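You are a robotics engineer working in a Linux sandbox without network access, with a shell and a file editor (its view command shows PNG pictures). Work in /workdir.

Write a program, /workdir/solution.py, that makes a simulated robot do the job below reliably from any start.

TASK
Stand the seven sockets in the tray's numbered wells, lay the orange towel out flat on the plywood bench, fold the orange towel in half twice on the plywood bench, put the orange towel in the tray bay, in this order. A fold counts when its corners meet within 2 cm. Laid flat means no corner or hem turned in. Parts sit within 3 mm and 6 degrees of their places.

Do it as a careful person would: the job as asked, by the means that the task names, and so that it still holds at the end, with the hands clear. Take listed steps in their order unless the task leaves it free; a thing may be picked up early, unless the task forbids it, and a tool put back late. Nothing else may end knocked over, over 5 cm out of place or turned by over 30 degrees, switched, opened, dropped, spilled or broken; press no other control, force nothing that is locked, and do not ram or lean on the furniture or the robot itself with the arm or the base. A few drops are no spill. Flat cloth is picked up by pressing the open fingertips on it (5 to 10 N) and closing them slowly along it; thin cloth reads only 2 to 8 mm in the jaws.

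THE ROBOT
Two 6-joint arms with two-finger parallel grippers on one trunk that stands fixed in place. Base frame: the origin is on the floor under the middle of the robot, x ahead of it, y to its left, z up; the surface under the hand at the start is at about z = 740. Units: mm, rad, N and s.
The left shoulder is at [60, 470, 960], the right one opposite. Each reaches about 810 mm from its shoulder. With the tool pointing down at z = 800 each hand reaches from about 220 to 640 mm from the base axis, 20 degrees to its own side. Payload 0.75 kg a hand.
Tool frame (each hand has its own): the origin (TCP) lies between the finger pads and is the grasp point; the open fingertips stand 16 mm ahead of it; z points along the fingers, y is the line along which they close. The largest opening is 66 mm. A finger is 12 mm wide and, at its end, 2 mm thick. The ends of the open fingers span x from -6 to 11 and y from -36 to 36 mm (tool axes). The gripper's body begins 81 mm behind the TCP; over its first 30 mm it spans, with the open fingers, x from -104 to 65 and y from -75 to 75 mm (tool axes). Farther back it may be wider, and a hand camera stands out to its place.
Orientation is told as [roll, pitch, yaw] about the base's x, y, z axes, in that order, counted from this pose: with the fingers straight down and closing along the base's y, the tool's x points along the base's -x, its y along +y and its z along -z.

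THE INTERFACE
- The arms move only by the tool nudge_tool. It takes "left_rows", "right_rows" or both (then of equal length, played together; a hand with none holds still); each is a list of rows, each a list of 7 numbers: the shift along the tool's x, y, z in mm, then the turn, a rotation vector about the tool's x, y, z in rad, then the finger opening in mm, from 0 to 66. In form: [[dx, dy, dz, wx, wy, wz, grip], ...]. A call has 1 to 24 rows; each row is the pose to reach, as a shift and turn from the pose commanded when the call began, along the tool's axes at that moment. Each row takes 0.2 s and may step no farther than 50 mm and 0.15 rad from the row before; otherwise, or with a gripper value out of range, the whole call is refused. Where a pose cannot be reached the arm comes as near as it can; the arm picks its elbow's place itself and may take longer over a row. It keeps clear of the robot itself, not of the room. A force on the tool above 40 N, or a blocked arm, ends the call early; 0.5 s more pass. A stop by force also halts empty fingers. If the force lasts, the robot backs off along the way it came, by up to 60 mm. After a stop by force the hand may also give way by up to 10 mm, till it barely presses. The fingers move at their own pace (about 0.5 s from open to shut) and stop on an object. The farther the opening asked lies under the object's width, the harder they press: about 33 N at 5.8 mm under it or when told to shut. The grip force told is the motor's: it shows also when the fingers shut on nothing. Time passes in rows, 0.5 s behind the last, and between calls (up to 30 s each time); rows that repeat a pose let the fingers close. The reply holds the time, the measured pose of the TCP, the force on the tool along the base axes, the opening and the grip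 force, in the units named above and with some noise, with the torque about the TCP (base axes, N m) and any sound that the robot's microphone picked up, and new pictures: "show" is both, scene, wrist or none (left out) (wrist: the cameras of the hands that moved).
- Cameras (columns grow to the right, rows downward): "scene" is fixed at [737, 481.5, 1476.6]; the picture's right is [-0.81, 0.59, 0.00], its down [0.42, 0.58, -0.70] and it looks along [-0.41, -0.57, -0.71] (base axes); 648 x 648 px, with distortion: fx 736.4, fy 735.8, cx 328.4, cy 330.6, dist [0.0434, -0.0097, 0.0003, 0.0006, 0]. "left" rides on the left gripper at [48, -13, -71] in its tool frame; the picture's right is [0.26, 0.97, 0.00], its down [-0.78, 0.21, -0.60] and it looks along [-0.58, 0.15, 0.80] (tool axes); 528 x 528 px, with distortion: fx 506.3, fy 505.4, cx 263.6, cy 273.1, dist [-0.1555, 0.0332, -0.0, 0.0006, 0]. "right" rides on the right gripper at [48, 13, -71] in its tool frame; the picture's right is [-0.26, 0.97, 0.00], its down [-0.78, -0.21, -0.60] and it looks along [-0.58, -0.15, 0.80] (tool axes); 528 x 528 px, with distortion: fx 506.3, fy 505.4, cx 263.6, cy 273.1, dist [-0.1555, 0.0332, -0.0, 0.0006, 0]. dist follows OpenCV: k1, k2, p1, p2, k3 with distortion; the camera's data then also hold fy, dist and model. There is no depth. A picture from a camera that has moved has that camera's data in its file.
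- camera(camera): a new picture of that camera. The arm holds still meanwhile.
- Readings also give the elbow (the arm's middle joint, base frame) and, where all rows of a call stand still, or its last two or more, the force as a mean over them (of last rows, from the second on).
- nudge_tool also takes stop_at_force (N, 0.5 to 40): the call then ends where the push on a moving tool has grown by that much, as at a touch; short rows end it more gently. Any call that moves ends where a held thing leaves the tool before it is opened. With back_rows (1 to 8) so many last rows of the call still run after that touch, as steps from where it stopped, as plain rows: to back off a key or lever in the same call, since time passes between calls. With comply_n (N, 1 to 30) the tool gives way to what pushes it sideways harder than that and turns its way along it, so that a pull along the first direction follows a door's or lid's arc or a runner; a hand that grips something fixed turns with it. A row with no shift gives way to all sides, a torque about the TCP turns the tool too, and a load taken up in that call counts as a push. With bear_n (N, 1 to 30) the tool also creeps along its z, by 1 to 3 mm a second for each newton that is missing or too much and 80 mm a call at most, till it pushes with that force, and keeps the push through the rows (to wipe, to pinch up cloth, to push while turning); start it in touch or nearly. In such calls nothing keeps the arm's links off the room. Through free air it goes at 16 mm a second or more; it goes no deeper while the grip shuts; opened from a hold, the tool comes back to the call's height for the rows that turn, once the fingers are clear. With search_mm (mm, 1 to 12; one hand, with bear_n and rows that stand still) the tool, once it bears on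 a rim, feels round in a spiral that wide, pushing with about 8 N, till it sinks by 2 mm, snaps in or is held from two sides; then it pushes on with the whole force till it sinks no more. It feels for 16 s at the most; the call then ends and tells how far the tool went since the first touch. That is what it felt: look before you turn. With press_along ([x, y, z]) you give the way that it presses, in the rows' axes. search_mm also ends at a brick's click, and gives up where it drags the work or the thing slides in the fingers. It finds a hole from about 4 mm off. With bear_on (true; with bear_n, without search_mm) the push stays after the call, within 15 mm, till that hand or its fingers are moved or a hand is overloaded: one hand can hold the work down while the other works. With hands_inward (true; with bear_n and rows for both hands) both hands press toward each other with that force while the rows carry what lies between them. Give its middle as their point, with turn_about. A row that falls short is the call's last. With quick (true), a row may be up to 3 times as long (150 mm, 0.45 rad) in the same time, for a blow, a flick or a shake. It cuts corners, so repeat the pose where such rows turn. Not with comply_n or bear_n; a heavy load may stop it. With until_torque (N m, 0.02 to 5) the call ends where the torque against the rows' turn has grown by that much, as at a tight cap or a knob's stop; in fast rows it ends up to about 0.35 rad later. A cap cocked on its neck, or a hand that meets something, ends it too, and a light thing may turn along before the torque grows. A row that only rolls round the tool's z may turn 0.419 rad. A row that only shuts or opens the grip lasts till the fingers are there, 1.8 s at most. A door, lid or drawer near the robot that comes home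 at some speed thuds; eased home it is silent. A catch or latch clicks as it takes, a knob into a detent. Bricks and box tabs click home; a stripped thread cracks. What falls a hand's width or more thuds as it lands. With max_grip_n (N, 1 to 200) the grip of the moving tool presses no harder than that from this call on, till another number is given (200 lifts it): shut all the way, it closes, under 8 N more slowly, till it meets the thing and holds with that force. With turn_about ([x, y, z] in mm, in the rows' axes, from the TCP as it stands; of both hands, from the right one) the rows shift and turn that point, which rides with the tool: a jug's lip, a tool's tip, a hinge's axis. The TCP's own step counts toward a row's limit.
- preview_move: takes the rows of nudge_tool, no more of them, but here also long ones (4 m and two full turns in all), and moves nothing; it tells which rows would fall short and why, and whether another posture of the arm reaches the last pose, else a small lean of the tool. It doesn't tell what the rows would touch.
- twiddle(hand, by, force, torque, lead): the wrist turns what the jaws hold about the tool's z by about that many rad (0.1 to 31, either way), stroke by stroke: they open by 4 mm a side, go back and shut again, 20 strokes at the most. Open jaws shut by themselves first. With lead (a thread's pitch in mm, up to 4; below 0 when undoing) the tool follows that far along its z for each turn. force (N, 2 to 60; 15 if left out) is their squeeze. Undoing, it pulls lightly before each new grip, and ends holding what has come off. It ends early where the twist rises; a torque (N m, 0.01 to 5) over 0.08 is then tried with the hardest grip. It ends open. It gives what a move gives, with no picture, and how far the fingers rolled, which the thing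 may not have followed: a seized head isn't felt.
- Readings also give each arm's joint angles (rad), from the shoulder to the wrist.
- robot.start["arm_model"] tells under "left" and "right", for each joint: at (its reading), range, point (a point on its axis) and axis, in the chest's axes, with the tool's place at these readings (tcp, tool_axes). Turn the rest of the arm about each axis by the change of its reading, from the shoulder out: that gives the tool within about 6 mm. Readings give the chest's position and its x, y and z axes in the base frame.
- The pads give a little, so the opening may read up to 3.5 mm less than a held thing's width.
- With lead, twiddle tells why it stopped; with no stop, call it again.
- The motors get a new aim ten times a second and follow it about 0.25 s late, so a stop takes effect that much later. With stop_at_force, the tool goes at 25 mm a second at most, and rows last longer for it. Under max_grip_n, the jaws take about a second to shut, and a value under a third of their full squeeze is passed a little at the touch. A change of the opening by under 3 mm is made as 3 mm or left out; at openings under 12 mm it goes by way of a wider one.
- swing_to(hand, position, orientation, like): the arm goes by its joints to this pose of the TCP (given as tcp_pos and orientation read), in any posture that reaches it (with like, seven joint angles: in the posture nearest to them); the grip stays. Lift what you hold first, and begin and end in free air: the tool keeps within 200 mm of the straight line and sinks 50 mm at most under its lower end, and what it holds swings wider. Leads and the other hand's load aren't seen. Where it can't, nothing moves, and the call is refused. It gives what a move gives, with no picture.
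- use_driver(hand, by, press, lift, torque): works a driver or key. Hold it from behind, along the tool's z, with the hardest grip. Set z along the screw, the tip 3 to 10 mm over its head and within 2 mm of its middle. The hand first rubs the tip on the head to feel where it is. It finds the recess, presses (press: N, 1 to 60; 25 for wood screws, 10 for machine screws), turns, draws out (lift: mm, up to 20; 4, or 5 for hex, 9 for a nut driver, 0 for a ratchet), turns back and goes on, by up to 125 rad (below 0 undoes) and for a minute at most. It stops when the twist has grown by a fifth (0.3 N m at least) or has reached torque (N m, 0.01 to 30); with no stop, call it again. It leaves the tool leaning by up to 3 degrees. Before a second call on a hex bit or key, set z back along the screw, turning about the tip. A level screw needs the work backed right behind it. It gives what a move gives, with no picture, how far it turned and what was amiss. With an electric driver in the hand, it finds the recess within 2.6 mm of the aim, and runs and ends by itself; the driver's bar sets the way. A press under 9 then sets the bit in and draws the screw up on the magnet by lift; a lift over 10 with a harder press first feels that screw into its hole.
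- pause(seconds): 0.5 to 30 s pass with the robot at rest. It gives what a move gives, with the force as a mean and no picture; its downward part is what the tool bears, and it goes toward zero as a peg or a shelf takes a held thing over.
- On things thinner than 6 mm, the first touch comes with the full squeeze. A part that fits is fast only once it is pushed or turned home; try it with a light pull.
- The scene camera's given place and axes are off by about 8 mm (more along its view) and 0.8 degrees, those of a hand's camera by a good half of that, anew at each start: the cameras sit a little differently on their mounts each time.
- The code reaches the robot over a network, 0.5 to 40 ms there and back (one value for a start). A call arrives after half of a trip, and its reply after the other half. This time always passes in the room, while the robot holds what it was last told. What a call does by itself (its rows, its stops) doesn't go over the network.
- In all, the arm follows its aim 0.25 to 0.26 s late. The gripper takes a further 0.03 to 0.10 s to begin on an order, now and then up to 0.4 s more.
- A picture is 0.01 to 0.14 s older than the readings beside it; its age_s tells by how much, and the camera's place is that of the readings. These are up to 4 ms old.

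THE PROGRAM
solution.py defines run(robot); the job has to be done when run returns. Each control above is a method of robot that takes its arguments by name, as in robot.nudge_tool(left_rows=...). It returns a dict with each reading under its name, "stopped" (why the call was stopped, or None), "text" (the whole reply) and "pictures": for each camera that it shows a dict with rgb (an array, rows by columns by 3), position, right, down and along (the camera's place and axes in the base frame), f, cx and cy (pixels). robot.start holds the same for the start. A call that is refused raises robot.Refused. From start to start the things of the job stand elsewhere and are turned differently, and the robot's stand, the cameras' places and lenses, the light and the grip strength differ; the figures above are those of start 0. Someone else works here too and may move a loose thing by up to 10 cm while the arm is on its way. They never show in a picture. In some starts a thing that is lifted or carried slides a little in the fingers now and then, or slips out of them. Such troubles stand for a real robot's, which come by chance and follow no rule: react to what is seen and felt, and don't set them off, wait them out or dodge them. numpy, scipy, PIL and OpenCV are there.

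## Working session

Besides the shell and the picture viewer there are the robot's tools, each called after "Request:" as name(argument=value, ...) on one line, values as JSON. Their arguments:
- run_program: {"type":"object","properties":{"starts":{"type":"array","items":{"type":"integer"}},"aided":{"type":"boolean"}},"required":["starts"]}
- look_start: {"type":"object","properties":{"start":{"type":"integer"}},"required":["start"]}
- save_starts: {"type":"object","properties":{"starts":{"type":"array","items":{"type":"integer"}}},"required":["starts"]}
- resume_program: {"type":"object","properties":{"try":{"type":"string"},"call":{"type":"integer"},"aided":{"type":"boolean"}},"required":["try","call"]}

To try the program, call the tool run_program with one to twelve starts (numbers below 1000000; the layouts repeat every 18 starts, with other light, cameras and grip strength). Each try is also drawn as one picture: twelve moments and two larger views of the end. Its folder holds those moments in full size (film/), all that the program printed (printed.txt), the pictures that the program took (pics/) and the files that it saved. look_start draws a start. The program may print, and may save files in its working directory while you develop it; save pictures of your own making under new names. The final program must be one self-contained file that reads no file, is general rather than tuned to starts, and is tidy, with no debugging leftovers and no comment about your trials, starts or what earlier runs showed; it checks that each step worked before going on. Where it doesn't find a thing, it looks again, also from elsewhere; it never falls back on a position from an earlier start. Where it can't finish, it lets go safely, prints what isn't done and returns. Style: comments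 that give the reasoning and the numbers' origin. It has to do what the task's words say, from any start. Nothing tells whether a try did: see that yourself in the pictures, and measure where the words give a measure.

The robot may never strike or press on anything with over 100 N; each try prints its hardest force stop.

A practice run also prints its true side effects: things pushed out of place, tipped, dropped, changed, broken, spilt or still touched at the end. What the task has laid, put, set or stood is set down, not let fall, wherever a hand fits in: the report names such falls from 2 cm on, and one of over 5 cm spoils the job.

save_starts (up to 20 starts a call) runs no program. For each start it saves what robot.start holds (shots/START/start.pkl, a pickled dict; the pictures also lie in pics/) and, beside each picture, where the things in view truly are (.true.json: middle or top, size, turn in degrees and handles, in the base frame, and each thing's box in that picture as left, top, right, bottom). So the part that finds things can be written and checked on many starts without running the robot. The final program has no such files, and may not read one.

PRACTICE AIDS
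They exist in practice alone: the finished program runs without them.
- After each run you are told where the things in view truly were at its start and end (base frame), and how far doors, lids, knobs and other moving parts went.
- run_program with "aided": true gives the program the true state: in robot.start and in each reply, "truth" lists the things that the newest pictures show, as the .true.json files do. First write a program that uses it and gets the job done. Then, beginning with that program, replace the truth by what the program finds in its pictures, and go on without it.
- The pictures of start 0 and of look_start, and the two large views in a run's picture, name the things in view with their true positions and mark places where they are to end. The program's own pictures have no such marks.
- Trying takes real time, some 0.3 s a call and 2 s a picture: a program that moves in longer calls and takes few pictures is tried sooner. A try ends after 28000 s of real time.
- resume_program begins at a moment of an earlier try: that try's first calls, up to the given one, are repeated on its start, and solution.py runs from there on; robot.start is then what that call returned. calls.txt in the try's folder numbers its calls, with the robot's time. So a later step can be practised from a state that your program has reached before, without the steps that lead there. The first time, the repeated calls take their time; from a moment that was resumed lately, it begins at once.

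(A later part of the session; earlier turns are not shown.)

```bash
cd /workdir; cat src/e_sockets.py
```

```text
# ======================================================================================
# Sockets
# ======================================================================================

# Outer diameter and height of each size, measured in pictures; a well is 1.8 mm wider.
DIAMETER = dict(zip(SIZES, (16.2, 18.8, 21.7, 24.7, 27.5, 31.1, 34.5)))
HEIGHT = dict(zip(SIZES, (37.0, 38.0, 39.0, 40.0, 42.0, 43.0, 45.0)))
CHAMFER, WELL_DEPTH = 1.0, 14.2
# Fingertips over the socket's foot. A deep grasp keeps the socket from pivoting on the pads,
# and still brings it to within 4 mm of the well's floor.
GRASP_HEIGHT = 12.0
TRAVEL = BENCH + 70.0       # clears seated sockets (53 mm over the bench) and the heap of cloth
SURE = 0.52                 # edge agreement: sockets reach 0.6 to 0.8, clutter 0.4


class Socket:
    """A socket's size and pose: the middle of its foot, and axes whose z points to its mouth."""

    def __init__(self, size, foot, axes=np.eye(3), score=0.0):
        self.size, self.foot, self.axes, self.score = size, np.array(foot, float), axes, score
        self.radius, self.height = DIAMETER[size] / 2, HEIGHT[size]

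    @property
    def top(self):
        return self.foot + self.height * self.axes[:, 2]

    @property
    def tilt(self):
        return float(np.arccos(np.clip(self.axes[2, 2], -1, 1)))

    def body(self):
        """Points round the foot and the mouth."""
        ring = self.radius * np.array([heading(angle) for angle in np.arange(12) * np.pi / 6]) @ self.axes.T
        return np.vstack([self.foot + ring, self.top + ring])

    def distance(self, points):
        """How far points lie outside the socket."""
        local = (points - self.foot) @ self.axes
        return np.maximum(np.linalg.norm(local[..., :2], axis=-1) - self.radius,
                          np.abs(local[..., 2] - self.height / 2) - self.height / 2)

    def grasp(self, yaw, lean):
        """The tool's pose, with yaw and lean in the socket's own axes, that centres it on the pads."""
        axes = tool_axes(yaw, lean)
        ahead = np.clip(11 * np.tan(lean), 5.5 - self.radius, self.radius - 5.5) - 1.5
        tip = (GRASP_HEIGHT + 7 * np.sin(abs(lean))) * UP + ahead * heading(yaw)
        return self.foot + self.axes @ (tip - TIP * axes[:, 2]), self.axes @ axes

    def carried(self, old, new):
        """This socket after the hand that holds it has gone from one pose to another."""
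        spin = new[1] @ old[1].T
        return Socket(self.size, new[0] + spin @ (self.foot - old[0]), spin @ self.axes, self.score)

    def outline(self, eye):
        """The edges that show from eye, about the middle of the mouth: points and directions."""
        r, h, c = self.radius, self.height, CHAMFER
        sight = self.axes.T @ (eye - self.top)
        angle = np.arange(36) * np.pi / 18
        out, along = np.c_[np.cos(angle), np.sin(angle), 0 * angle], np.c_[-np.sin(angle), np.cos(angle), 0 * angle]
        near = out @ sight > r
        edges = [(r * out - c * UP, along, (out + UP) @ sight > r), (r * out - h * UP, along, near | (sight[2] < -h))]
        if sight[2] > 0:
            flat = np.pi / 3 * (np.arange(36) // 6)
            side = np.c_[-np.sin(flat), np.cos(flat), 0 * flat]
            slide = (np.arange(36) % 6 - 2.5)[:, None] / 6
            edges += [((r - c) * out, along, ...),
                      (self.size / 2 * (np.cross(side, UP) + slide * side), side, ...)]
        if norm(sight[:2]) > 1.5 * r:
            for graze in np.array([-1, 1]) * np.arccos(r / norm(sight[:2])):
                line = r * heading(bearing(sight) + graze) - np.linspace(0.15, 0.95, 9)[:, None] * h * UP
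                edges.append((line, np.tile(UP, (9, 1)), ...))
        return tuple(np.vstack([edge[k][edge[2]] for edge in edges]) @ self.axes.T for k in (0, 1))

    def fitted(self, view, shifts, turns=(), blurs=(0.8, 0.55, 0.4, 0.28, 0.25, 0.25), count=300):
        """The pose nearby whose edges run best along those in the picture.

        shifts and turns list the ways in which the pose is unsure, each as long as the doubt.
        Polished steel mirrors its surroundings, so only the edges' direction counts, not their
        sign. The search draws poses at random and closes in on the best (cross-entropy method),
        in a picture blurred by fewer millimetres in each round.
        """
        random = np.random.default_rng(0)
        ways = np.array([[*shift, 0, 0, 0] for shift in shifts] + [[0, 0, 0, *spin] for spin in turns])
        mean, spread, socket = np.zeros(len(ways) + 1), np.diag([1.0] * len(ways) + [0.6]), self
        for blur in blurs:
            points, along = socket.outline(view.pos)
            draws = random.normal(size=(count, len(mean))) @ spread.T
            draws[0] = 0
            steps = draws[:, :-1] @ ways + np.outer(draws[:, -1], np.r_[0, 0, 0, socket.axes[:, 2]])
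            spins = Rotation.from_rotvec(steps[:, 3:]).as_matrix()
            # Only the hexagon shows a turn about the axis; the silhouette must not turn with it.
            tilts = Rotation.from_rotvec(draws[:, :-1] @ ways[:, 3:]).as_matrix()
            inner = (np.linalg.norm(points, axis=1) < self.radius - CHAMFER - 0.01)[None, :, None]
            moved, ahead = (np.where(inner, p @ spins.swapaxes(1, 2), p @ tilts.swapaxes(1, 2))
                            + socket.top + steps[:, None, :3] for p in (points, points + 0.3 * along))
            pixels = blur * view.focal[0] / norm(self.top - view.pos)
            scores = view.agreement(moved, ahead, 2 ** (np.clip(round(2 * np.log2(pixels)), -1, 6) / 2))
            order = np.argsort(0.002 * ((mean + draws)[:, :-1] ** 2).sum(1) - scores)[:count // 10]
            weights = np.linspace(1, 0.1, len(order)) ** 2
            best = np.average(draws[order], 0, weights)
            spread = np.linalg.cholesky(1.2 * np.cov(draws[order].T, aweights=weights) + 0.04 * spread @ spread.T)
            mean, step = mean + best, np.average(steps[order], 0, weights)
            axes = turn(step[3:]) @ socket.axes
            socket = Socket(self.size, socket.top + step[:3] - self.height * axes[:, 2], axes, scores[order[0]])
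        return socket


def spot_standing(view, tray, near, reach):
    """The upright sockets that a picture shows on the bench round a point.

    Rings of each size are tried all over the picture, rectified at the height of the mouths;
    the best places are then fitted with the whole outline of the sizes that come into question.
    """
    grid, level = Grid(near[:2] - reach, near[:2] + reach, 0.8), BENCH + HEIGHT[17]
    flat = view.rectified(grid, level)
    edges = flat.edges(1.2) * flat.free
    offset = (np.indices((53, 53)).T - 26) @ [1, 1j] * grid.step
    scores = []
    for size in SIZES:
        rings = sum(np.exp(-((np.abs(offset) - radius) / 0.9) ** 2) for radius in (DIAMETER[size] / 2 - 0.3, 0.53 * size))
        kernel = rings * np.exp(2j * np.angle(offset)) / rings.sum()
        scores.append(sum(cv2.filter2D(part(edges).astype(np.float32), -1, part(kernel)) for part in (np.real, np.imag)))
    found = []
    for index in peaks(np.max(scores, 0) * (tray.distance(grid.points(level)) > 4), 10, 0.25)[:10]:
        pixel, likely = view.project(at(grid.place(index), level)), np.argmax([score[index] for score in scores])
        guesses = [Socket(size, at(view.hit(pixel, BENCH + HEIGHT[size]), BENCH)) for size in SIZES[max(likely - 1, 0):likely + 3]]
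        best = max((guess.fitted(view, np.diag([1, 1, 0.5]), count=200) for guess in guesses), key=lambda fit: fit.score)
        if best.score > SURE:
            found.append(best)
    return found


class SocketWork(Cell):
    """Finds the sockets and stands each in its well."""

    def __init__(self, robot):
        super().__init__(robot)
        self.loose = []         # sockets known to be outside their wells
        self.seated = set()     # sizes seen standing in their wells
        self.cloth = []         # points of the bench seen covered by the towel

    def in_well(self, size):
        return Socket(size, self.tray.well(size) - WELL_DEPTH * UP)

    def obstacles(self, without=None):
        return [s for s in self.loose if s is not without] + [self.in_well(size) for size in self.seated]

    # ---- finding ----

    def remember(self, sockets):
        """Note sightings; of two at one place the surer stands."""
        for socket in sockets:
            same = [s for s in self.loose if norm(s.foot + s.top - socket.foot - socket.top) < 30]
            if all(socket.score > s.score for s in same):
                self.loose = [s for s in self.loose if s not in same] + [socket]

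    def survey(self, first=None):
        """Look down on the bench, place after place, until all loose sockets are found."""
        strip = [self.tray.place(-170, y, 30) for y in (130, -30, -190, -350)]
        wider = [self.tray.place(x, y, 30) for x, y in ((-190, 270), (-200, 50), (-200, -110), (-60, -260), (-150, -480),
                                                        (30, 0), (-30, 230), (80, -260), (60, -450))]
        self.loose, self.cloth = [], []
        for target in ([] if first is None else [at(first, BENCH + 30)]) + strip + wider:
            arm = self.look_down(target, 330)
            if arm:
                view = self.look(arm)
                self.remember(spot_standing(view, self.tray, target, 190))
                places = Grid(target - 190, target + 190, 6).points(BENCH + 10)
                red, seen = view.resample(places, view.redness(2))
                self.cloth += list(places[seen & (red > 0.55) & (self.tray.distance(places) > 30)])
                dbg("survey", target, [(s.size, s.foot[:2].round(1), round(s.score, 2)) for s in self.loose])  #DBG
            if len(self.loose) + len(self.seated) >= len(SIZES):
                return

    def close_look(self, arm, socket):
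        """The socket as seen from just behind the grasp, or None if it is no longer there."""
        view = self.look(arm)
        seen = spot_standing(view, self.tray, socket.foot, 45)
        seen = [s for s in seen if norm(s.foot - socket.foot) < 12]
        return max(seen, key=lambda s: s.score, default=None)

    # ---- planning ----

    def clearance(self, pose, opening, others):
        """How far the hand in this pose keeps from bench, tray, robot's stand, cloth and sockets."""
        body = [(x, y, z) for x in (-104, -20, 65) for y in (-75, 0, 75) for z in (-81, -111)] + [(75, 0, -55)]
        points = pose[0] + np.vstack([*finger_points(opening), body]) @ pose[1].T
        local = self.tray.local(points)
        # Heights are held better than places, so they count threefold.
        wall = (local[:, 0] > 110) | ((np.abs(local[:, 1]) > TRAY_HALF[1] - TRAY_WALL - 4) & (local[:, 0] > TRAY_ROW_END - 4))
        top = np.where(wall, TRAY_WALL_TOP, np.where(local[:, 0] < TRAY_ROW_END + 4, TRAY_ROW_TOP - 3, TRAY_FLOOR))
        gaps = [np.maximum(self.tray.distance(points), 3 * (local[:, 2] - top)), 3 * local[:, 2],
                np.maximum(points[:, 0] - STAND_FRONT, points[:, 2] - STAND_TOP)]
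        gaps += [s.distance(points) for s in others]
        if self.cloth:      # cloth gives way, so it only has to stay out from between the fingers
            cloth = (np.array(self.cloth) - pose[0]) @ pose[1]
            gaps.append(4 + 0.4 * np.maximum(np.maximum(np.abs(cloth[:, 0]) - 8, np.abs(cloth[:, 1]) - opening / 2), 0))
        return min(gap.min() for gap in gaps)

    def best_grasp(self, arm, socket, lean, spare, others):
        """Cost, yaw and pose of the roomiest grasp with this lean."""
        best = (np.inf, None, None)
        for yaw in np.arange(48) * np.pi / 24:
            pos, axes = socket.grasp(yaw, lean)
            if axes[2, 2] < -0.6 and arm.reaches(pos, axes) and arm.reaches(pos + 70 * UP, axes, 10):
                cost = 0.5 * abs(arm.angles(pos, axes)[5])
                if cost < best[0]:
                    cost += 0.12 * max(8 - self.clearance((pos, axes), 2 * socket.radius + spare, others), 0) ** 2
                    best = min(best, (cost, yaw, (pos, axes)), key=lambda option: option[0])
        return best

    def plan(self, socket, goal):
        """The cheapest way to make socket into goal: cost, arm, and the tool's pose at both."""
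        others, best = self.obstacles(socket), (np.inf, None, None, None)
        for lean in np.arange(0, 0.61, 0.1):
            for arm in self.arms:
                if 8 * lean ** 2 < best[0]:
                    start, end = (self.best_grasp(arm, s, lean, spare, others) for s, spare in ((socket, 14), (goal, 10)))
                    best = min(best, (start[0] + end[0] + 8 * lean ** 2, arm, start[2], end[2]), key=lambda option: option[0])
        return best

    def stopover(self, socket):
        """A free place on the bench from which the socket can go on to its well."""
        places = [self.tray.place(x, y - self.tray.pos[1], 0) for x in (-205, -180) for y in range(-150, 151, 25)]
        for foot in sorted(places, key=lambda place: abs(place[1])):
            goal = Socket(socket.size, foot)
            if all(s.distance(foot + 10 * UP) > goal.radius + 18 for s in self.obstacles(socket)):
                if self.plan(socket, goal)[0] + self.plan(goal, self.in_well(socket.size))[0] < 10:
                    return goal
        return None

    # ---- handling ----

    def pick(self, arm, socket, pose):
        """Grasp the socket; True if the fingers' gap fits its size (the pads give by 3.5 mm)."""
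        miss = self.creep(arm, pose, pose[1][:, 2], (42, 22, 8, 0), grip=2 * socket.radius + 14)
        for _ in range(2):
            if norm(miss) > 2.5:
                miss = self.creep(arm, pose, UP, (0,))
        dbg("pick miss", miss)  #DBG
        if norm(miss) < 5:
            self.set_grip(arm, 0, rows=2)
            if -4.0 < arm.gap - 2 * socket.radius < 0.5:
                return True
        self.let_go(arm, 2 * socket.radius + 14)
        return False

    def let_go(self, arm, opening):
        """Open the fingers and draw them back along their length."""
        self.set_grip(arm, opening, rows=2)
        pos, axes = arm.goal
        self.move(arm, (pos + axes[:, 2] * 70 / axes[2, 2], axes), step=18)

    def look_in_hand(self, arm, expected):
        """Measure how the socket sits in the fingers. Returns it, or None, and the picture."""
        view, (x, y, z) = self.look(arm), arm.pose[1].T
        bare = view.placed(view.pos, view.axes)
        bare.free = np.ones_like(view.free)
        held = expected.fitted(bare, [2 * x, 1.5 * y, 2 * z], [0.03 * x, 0.06 * y])
        if held.score < 0.6:        # it has slid or pivoted on the pads
            guesses = [Socket(held.size, arm.tip + turn(pivot * y) @ (expected.foot - arm.tip) + slide * z, turn(pivot * y) @ expected.axes)
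                       for slide in (-4, 0, 5, 10, 15) for pivot in (-0.4, -0.2, 0, 0.2, 0.4)]
            held = max((guess.fitted(bare, [3 * x, 1.5 * y, 3 * z], [0.03 * x, 0.1 * y], (1.2, 0.8, 0.55, 0.4, 0.28), 200)
                        for guess in guesses), key=lambda fit: fit.score)
        held = held.fitted(bare, [0.5 * x, 0.4 * y, 0.5 * z], [0.012 * x, 0.02 * y], (0.28, 0.25, 0.2, 0.2))
        dbg("in hand", held.score, "foot", arm.pose[1].T @ (held.foot - arm.tip), "change", arm.pose[1].T @ (held.foot - expected.foot), np.degrees(held.tilt))  #DBG
        return held if held.score > SURE else None, view

    def follow_tray(self, view, hidden):
        """Correct the tray's place by a close picture; False if it is not about where it was."""
        for socket in hidden:
            view.hide(socket.body(), 4)
        fitted, _, agree = fit_to_tray(view, self.tray, (14, 9, 6, 4, 3), [0.002, 0.002, 0.012, 3, 3, 0.5])
        if agree < 14:
            return False
        back = view.axes.T @ fitted.axes
        pivot = self.tray.well(hidden[0].size)
        moved = Tray(0, 0, self.tray.yaw + turn_vector(back)[2])
        moved.pos[:2] = (view.pos + back @ (pivot - fitted.pos) - moved.axes @ self.tray.local(pivot))[:2]
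        dbg("tray", agree, moved.well(hidden[0].size) - pivot, np.degrees(moved.yaw - self.tray.yaw))  #DBG
        self.tray = moved
        return True

    def sink(self, arm, held, axes):
        """Feel the held socket into its well with the tool turned to axes; True once it is in.

        Every move leaves the wrist about a millimetre off, which is all the play there is. So
        the foot is kept pressed on the rim by some 3 N (the arm yields 1 mm to a newton) and
        steered by the readings, in a widening spiral, until it sinks. Harder, it would pivot
        between the pads or drag the tray.
        """
        well, (pos, now) = self.tray.well(held.size), arm.pose
        hold = now.T @ (held.foot - pos)
        enough = min(WELL_DEPTH, (axes @ (TIP * UP - hold))[2] - 5.5 * abs(axes[2, 0])) - 3
        self.creep(arm, (well + 2 * UP - axes @ hold, axes), -UP, (32, 18, 8, 3, 0))
        lag, push, last = (arm.goal[0] - arm.pose[0])[2], 3.0, -np.inf
        for step in range(18):
            pos, now = arm.pose
            miss = well - pos - now @ hold
            dbg("   sink", step, miss)  #DBG
            if miss[2] > enough:
                return True
            if miss[2] > 2:     # inside: the wall steers, and only its friction has to be overcome
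                push, steer = push + 1.5 if miss[2] < last + 1 else 3.5, 0.3 * miss
            else:
                push, steer = 3.0, 0.8 * (miss + 0.16 * max(step - 5, 0) * heading(2.0 * step))
            if push > 9:
                break
            last = miss[2]
            self.play({arm: [(at(arm.goal[0] + steer, pos[2] + lag - push), arm.goal[1])]})
        return False

    def seat(self, arm, held, pose):
        """Bring the held socket over its well and stand it there. False if it is lost or will not go in."""
        axes = pose[1]
        for _ in range(5):
            hold = arm.pose[1].T @ (held.foot - arm.pose[0])
            # Looking from behind the grasp shows the well's rim beside the socket's foot.
            over = self.tray.well(held.size) - axes @ hold + axes[:, 2] * (TRAVEL - 3 - BENCH - TRAY_ROW_TOP) / axes[2, 2]
            before = arm.pose
            self.move(arm, (at(arm.goal[0], max(arm.goal[0][2], over[2] + 8)), arm.goal[1]), (over + 8 * UP, axes), (over, axes), step=30)
            if arm.gap < held.radius:
                return False
            held, view = self.look_in_hand(arm, held.carried(before, arm.pose))
            if held is None:
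                return False
            self.follow_tray(view, [held] + self.obstacles())
            before = arm.pose
            axes = turn(np.cross(held.axes[:, 2], UP)) @ before[1]
            if self.sink(arm, held, axes):
                self.let_go(arm, 2 * held.radius + 10)
                return True
            held = held.carried(before, arm.pose)
        return False

    def set_down(self, arm, held, goal, pose):
        """Put the held socket on the bench."""
        before = arm.pose
        over = pose[0] + (TRAVEL - BENCH) * UP
        self.move(arm, (at(arm.goal[0], over[2]), arm.goal[1]), (over, pose[1]), step=30)
        if arm.gap > held.radius:
            held = self.look_in_hand(arm, held.carried(before, arm.pose))[0] or held.carried(before, arm.pose)
            axes = turn(np.cross(held.axes[:, 2], goal.axes[:, 2])) @ arm.pose[1]
            self.creep(arm, (goal.foot - axes @ arm.pose[1].T @ (held.foot - arm.pose[0]), axes), -UP, (30, 12, 3, -2))
            self.let_go(arm, 2 * held.radius + 14)
            self.loose.append(goal)

    def check_well(self, arm, size):
        """True if the hand's camera shows the socket standing on the floor of its well."""
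        self.set_grip(arm, OPEN)
        view, wanted = self.look(arm), self.in_well(size)
        seen = wanted.fitted(view, np.diag([1.5, 1.5, 2]), 0.03 * np.eye(3)[:2])
        dbg("check", size, seen.score, seen.top - wanted.top, np.degrees(seen.tilt))  #DBG
        return seen.score > 0.45 and norm(seen.top - wanted.top) < 3

    def transfer(self, socket):
        """Take one socket a step nearer to its well. False if things are not as believed."""
        for _ in range(3):
            goal = self.in_well(socket.size)
            cost, arm, start, end = self.plan(socket, goal)
            if cost > 6:
                goal = self.stopover(socket) or goal
                cost, arm, start, end = self.plan(socket, goal)
            dbg("TRANSFER", socket.size, socket.foot, "to", goal.foot, cost, arm and arm.name)  #DBG
            if arm is None:
                return False
            self.park(self.other(arm))
            self.travel(arm, (start[0] + start[1][:, 2] * 62 / start[1][2, 2], start[1]), grip=OPEN)
            seen = self.close_look(arm, socket)
            dbg("close", seen and (seen.size, seen.foot - socket.foot, seen.score))  #DBG
            if seen is None:
                return False
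            self.loose.remove(socket)
            if seen.size == socket.size and norm(seen.foot - socket.foot) < 4:
                break
            self.loose.append(seen)
            socket = seen
        else:
            return False
        if not self.pick(arm, seen, (start[0] + at(seen.foot - socket.foot, 0), start[1])):
            return False
        if self.tray.distance(goal.foot) > 0:
            self.set_down(arm, seen, goal, end)
            return goal in self.loose
        if self.seat(arm, seen, end) and self.check_well(arm, seen.size):
            self.seated.add(seen.size)
            return True
        return False

    def stand_sockets(self):
        self.survey()
        for _ in range(4 * len(SIZES)):
            if len(self.seated) == len(SIZES):
                return
            if not self.loose:
                break
            # The roomiest first: each one gone makes room for the rest.
            socket = min(self.loose, key=lambda s: self.plan(s, self.in_well(s.size))[0])
            if not self.transfer(socket):
                self.survey(socket.foot)
        raise Stuck(f"sockets not in their wells: {sorted(set(SIZES) - self.seated)}")
```

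```bash
cd /workdir; cat dev/mk.sh dev/harness.py dev/e6.py dev/lib.py dev/v1.py
```

```text
#!/bin/bash
cd /workdir; cat src/[a-y]_*.py dev/harness.py dev/$1.py > solution.py; python3 -m py_compile solution.py; date
# ---- development only ----
import pickle, time, os, traceback, sys
np.set_printoptions(precision=1, suppress=True, linewidth=220)
LOG = open('log.txt', 'w'); PICS = []; DEV = {'calls': 0, 'tag': '', 'truth': {}, 't': 0, 'n': {}}
def dbg(*a):
    print(f"[{DEV['calls']} {DEV['t']:.0f}s]", *[f'{x:.2f}' if isinstance(x, float) else x for x in a], file=LOG, flush=True)
def dbg_move(hands, plans, reply, options):
    for arm in plans:
        p, R = arm.pose; g, G = arm.goal
        dbg('   mv', arm.name[0], 'tip', arm.tip, 'goal-p', g - p, 'rot', np.degrees(turn_vector(G @ R.T)), 'F', arm.force, 'gap', arm.gap,
            reply['stopped'] or '', [l for l in reply['text'].split('\n') if not l.startswith(('left_', 'right_', 'chest', 't:')) and 'joints allow' not in l] or '')
def dbg_img(name, img):
    DEV['k'] = DEV.get('k', 0) + 1
    cv2.imwrite(f"dbg_{DEV['calls']:03d}_{name}.jpg", img[..., ::-1] if img.ndim == 3 else img)
class Spy:
    def __init__(s, robot): s.r = robot; s.start = robot.start; s.Refused = robot.Refused; s.note(robot.start)
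    def note(s, res):
        DEV['t'] = res.get('t', DEV['t'])
        for t in res.get('truth', None) or []: DEV['truth'][t['name']] = t
    def __getattr__(s, name):
        def call(**kw):
            res = getattr(s.r, name)(**kw); DEV['calls'] += 1; s.note(res); return res
        return call
def spy_pictures():
    def wrap_(fn, kind):
        def inner(self, *a):
            v = fn(self, *a); DEV['tag'] = sys._getframe(1).f_code.co_name
            cam = a[0].name if a else 'scene'
            PICS.append(dict(call=DEV['calls'], cam=cam, tag=DEV['tag'], png=cv2.imencode('.png', v.rgb, [cv2.IMWRITE_PNG_COMPRESSION, 1])[1], pos=v.pos, axes=v.axes, focal=v.focal, centre=v.centre, dist=v.dist,
                             free=np.packbits(v.free), truth=dict(DEV['truth']), poses={m.name: (*m.pose, m.gap) for m in self.arms}, tray=self.tray and (*self.tray.pos[:2], self.tray.yaw)))
            return v
        return inner
    Hands.look = wrap_(Hands.look, 'hand'); Hands.look_scene = wrap_(Hands.look_scene, 'scene')
spy_pictures()
def freeze(o):
    if isinstance(o, (Arm, Tray)): return {'__cls__': type(o).__name__, **o.__dict__}
    return o
def thaw(o):
    if isinstance(o, dict) and '__cls__' in o:
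        x = object.__new__(globals()[o['__cls__']]); x.__dict__.update({k: v for k, v in o.items() if k != '__cls__'}); return x
    return o
def checkpoint(cell, name):
    st = {k: freeze(v) for k, v in cell.__dict__.items() if k not in ('robot', 'arms') and isinstance(freeze(v), (dict, tuple, list, set, float, int, np.ndarray, type(None))) and k not in ('loose',)}
    try: pickle.dump((DEV['calls'], st, DEV['truth']), open(f'ck_{name}.pkl', 'wb'))
    except Exception as e: dbg('checkpoint failed', e)
    dbg('CHECKPOINT', name, DEV['calls'])
def restore(robot, cls):
    import glob
    best = None
    for f in sorted(glob.glob('/workdir/runs/*/ck_*.pkl'), key=os.path.getmtime):
        n, st, tr = pickle.load(open(f, 'rb'))
        if 'left_tcp_pos' in robot.start and all(np.abs(st[h]['read'][0] - robot.start[h + '_tcp_pos']).max() < 0.25 for h in ('left', 'right')): best = (f, n, st, tr)
    f, n, st, tr = best
    cell = object.__new__(cls); cell.__dict__.update({k: thaw(v) for k, v in st.items()}); cell.robot = robot; cell.arms = (cell.left, cell.right)
    DEV['calls'] = n; DEV['truth'] = {**tr, **DEV['truth']}; dbg('restored', f)
    return cell
def true_of(cell, name):
    t = DEV['truth'][name]; return t
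def shift_of(cell): return at(cell.tray.pos - DEV['truth']['call-out tray']['centre'], 0)
WORDS = dict(zip(SIZES, 'eleven thirteen fifteen seventeen nineteen twenty-two twenty-four'.split()))
def run(robot):
    t0 = time.time()
    try: experiment(Spy(robot))
    except Exception: print(traceback.format_exc()[-1200:]); dbg(traceback.format_exc())
    finally:
        pickle.dump(PICS, open('views.pkl', 'wb')); dbg('real time', time.time() - t0)
def mine(cell, p):
    """truth frame -> my frame"""
    T = DEV['truth']['call-out tray']['centre']; return cell.tray.place(p[0] - T[0], p[1] - T[1], p[2] - BENCH)
def sock(size): return DEV['truth'][WORDS[size] + ' millimetre socket']
def report_sockets(c):
    c.look_scene()
    T = DEV['truth']['call-out tray']; tr = Tray(*T['centre'][:2], np.radians(T['yaw'] + 90))
    out = []
    for z in SIZES:
        t = sock(z); e = np.array(t['centre']) - (tr.well(z) + (HEIGHT[z] / 2 - WELL_DEPTH) * UP)
        out.append(f"{z}:{norm(e):.1f}/{t.get('tilt')}")
    dbg('SOCKETS', ' '.join(out), T['centre'], T['yaw']); print('SOCKETS', ' '.join(out))
def experiment(robot):
    c = SocketWork(robot); c.calibrate(); checkpoint(c, 'cal')
    try: c.stand_sockets()
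    except Stuck as e: dbg('STUCK', e)
    c.park(*c.arms); checkpoint(c, 'sockets'); report_sockets(c)
import glob, sys, pickle, json, time
import numpy as np
np.set_printoptions(precision=2, suppress=True, linewidth=200)
def dbg(*a): 
    if VERB[0]: print(*a)
VERB=[True]
def dbg_move(*a): pass
def dbg_pic(*a,**k): pass
def dbg_img(*a,**k): pass
for f in sorted(glob.glob('/workdir/src/[a-y]_*.py')): exec(compile(open(f).read(), f, 'exec'))
from vis import tile, start, truth, loadpic
def views(run):
    out=[]
    for d in pickle.load(open(glob.glob(f'/workdir/runs/{run}*/views.pkl')[0],'rb')):
        v=object.__new__(View); v.__dict__.update(d); v.rgb=cv2.imdecode(d['png'],1); n=v.rgb.shape[0]; v.edge_maps={}
        v.free=np.unpackbits(d['free'])[:n*n].reshape(n,n).astype(bool)
        v.tray=d['tray'] and Tray(*d['tray']); out.append(v)
    return out
def show(m): return np.ascontiguousarray(m[::-1,::-1])
def label(im,t): 
    im=im.copy(); cv2.putText(im,str(t),(4,16),0,.55,(0,0,0),3); cv2.putText(im,str(t),(4,16),0,.55,(255,255,0),1); return im
WORDS = dict(zip(SIZES, 'eleven thirteen fifteen seventeen nineteen twenty-two twenty-four'.split()))

def mine(v,p):
    T=v.truth['call-out tray']['centre']; return v.tray.place(p[0]-T[0],p[1]-T[1],p[2]-BENCH)
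def sock(v,z): return v.truth[WORDS[z]+' millimetre socket']
def dots(im,v,P,col=(0,255,0),r=12,k=1,off=(0,0)):
    for p in v.project(P):
        if abs(p).max()<2000: cv2.circle(im,(int(((p[0]-off[0]+.5)*k-.5)*16),int(((p[1]-off[1]+.5)*k-.5)*16)),r,col,-1,cv2.LINE_AA,4)
def crop_socket(v,s,text='',n=300):
    P=s.outline(v.pos)[0]+s.top; px=v.project(P); c=(px.max(0)+px.min(0))/2; w=int(max(np.ptp(px,axis=0).max()*1.25,40)); o=(c-w/2).astype(int)
    im=cv2.getRectSubPix(v.rgb,(w,w),(o[0]+(w-1)/2,o[1]+(w-1)/2)); im=cv2.resize((255*(im/255.)**.7).astype(np.uint8),(n,n),interpolation=cv2.INTER_CUBIC)
    dots(im,v,P,k=n/w,off=o,r=16); return label(im,text)
from lib import *
vs=views(sys.argv[1])
sel=[v for v in vs if any(v.tag.startswith(t) for t in sys.argv[2].split(','))]
ims=[]
for v in sel:
    im=v.rgb.copy()
    if v.tray:
        for s in SIZES:
            o=Outline(); o.circle(v.tray.well(s),WELL_RADIUS[s],40)
            for p in v.project(o.points):
                if abs(p).max()<2000: cv2.circle(im,(int(p[0]*16),int(p[1]*16)),14,(0,255,0),-1,cv2.LINE_AA,4)
    ims.append(label(cv2.resize(im,(396,396),interpolation=cv2.INTER_AREA),f'{v.call} {v.cam} {v.tag}'))
n=int(sys.argv[3]) if len(sys.argv)>3 else 4
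while len(ims)%n: ims.append(ims[0]*0)
cv2.imwrite('/tmp/o.png',np.vstack([np.hstack(ims[i:i+n]) for i in range(0,len(ims),n)])[...,::-1])
```

```bash
cd /workdir; dev/mk.sh e6; grep -n "STAND_FRONT" src/*
```

```text
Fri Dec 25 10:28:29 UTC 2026
src/e_sockets.py:193:                np.maximum(points[:, 0] - STAND_FRONT, points[:, 2] - STAND_TOP)]
```

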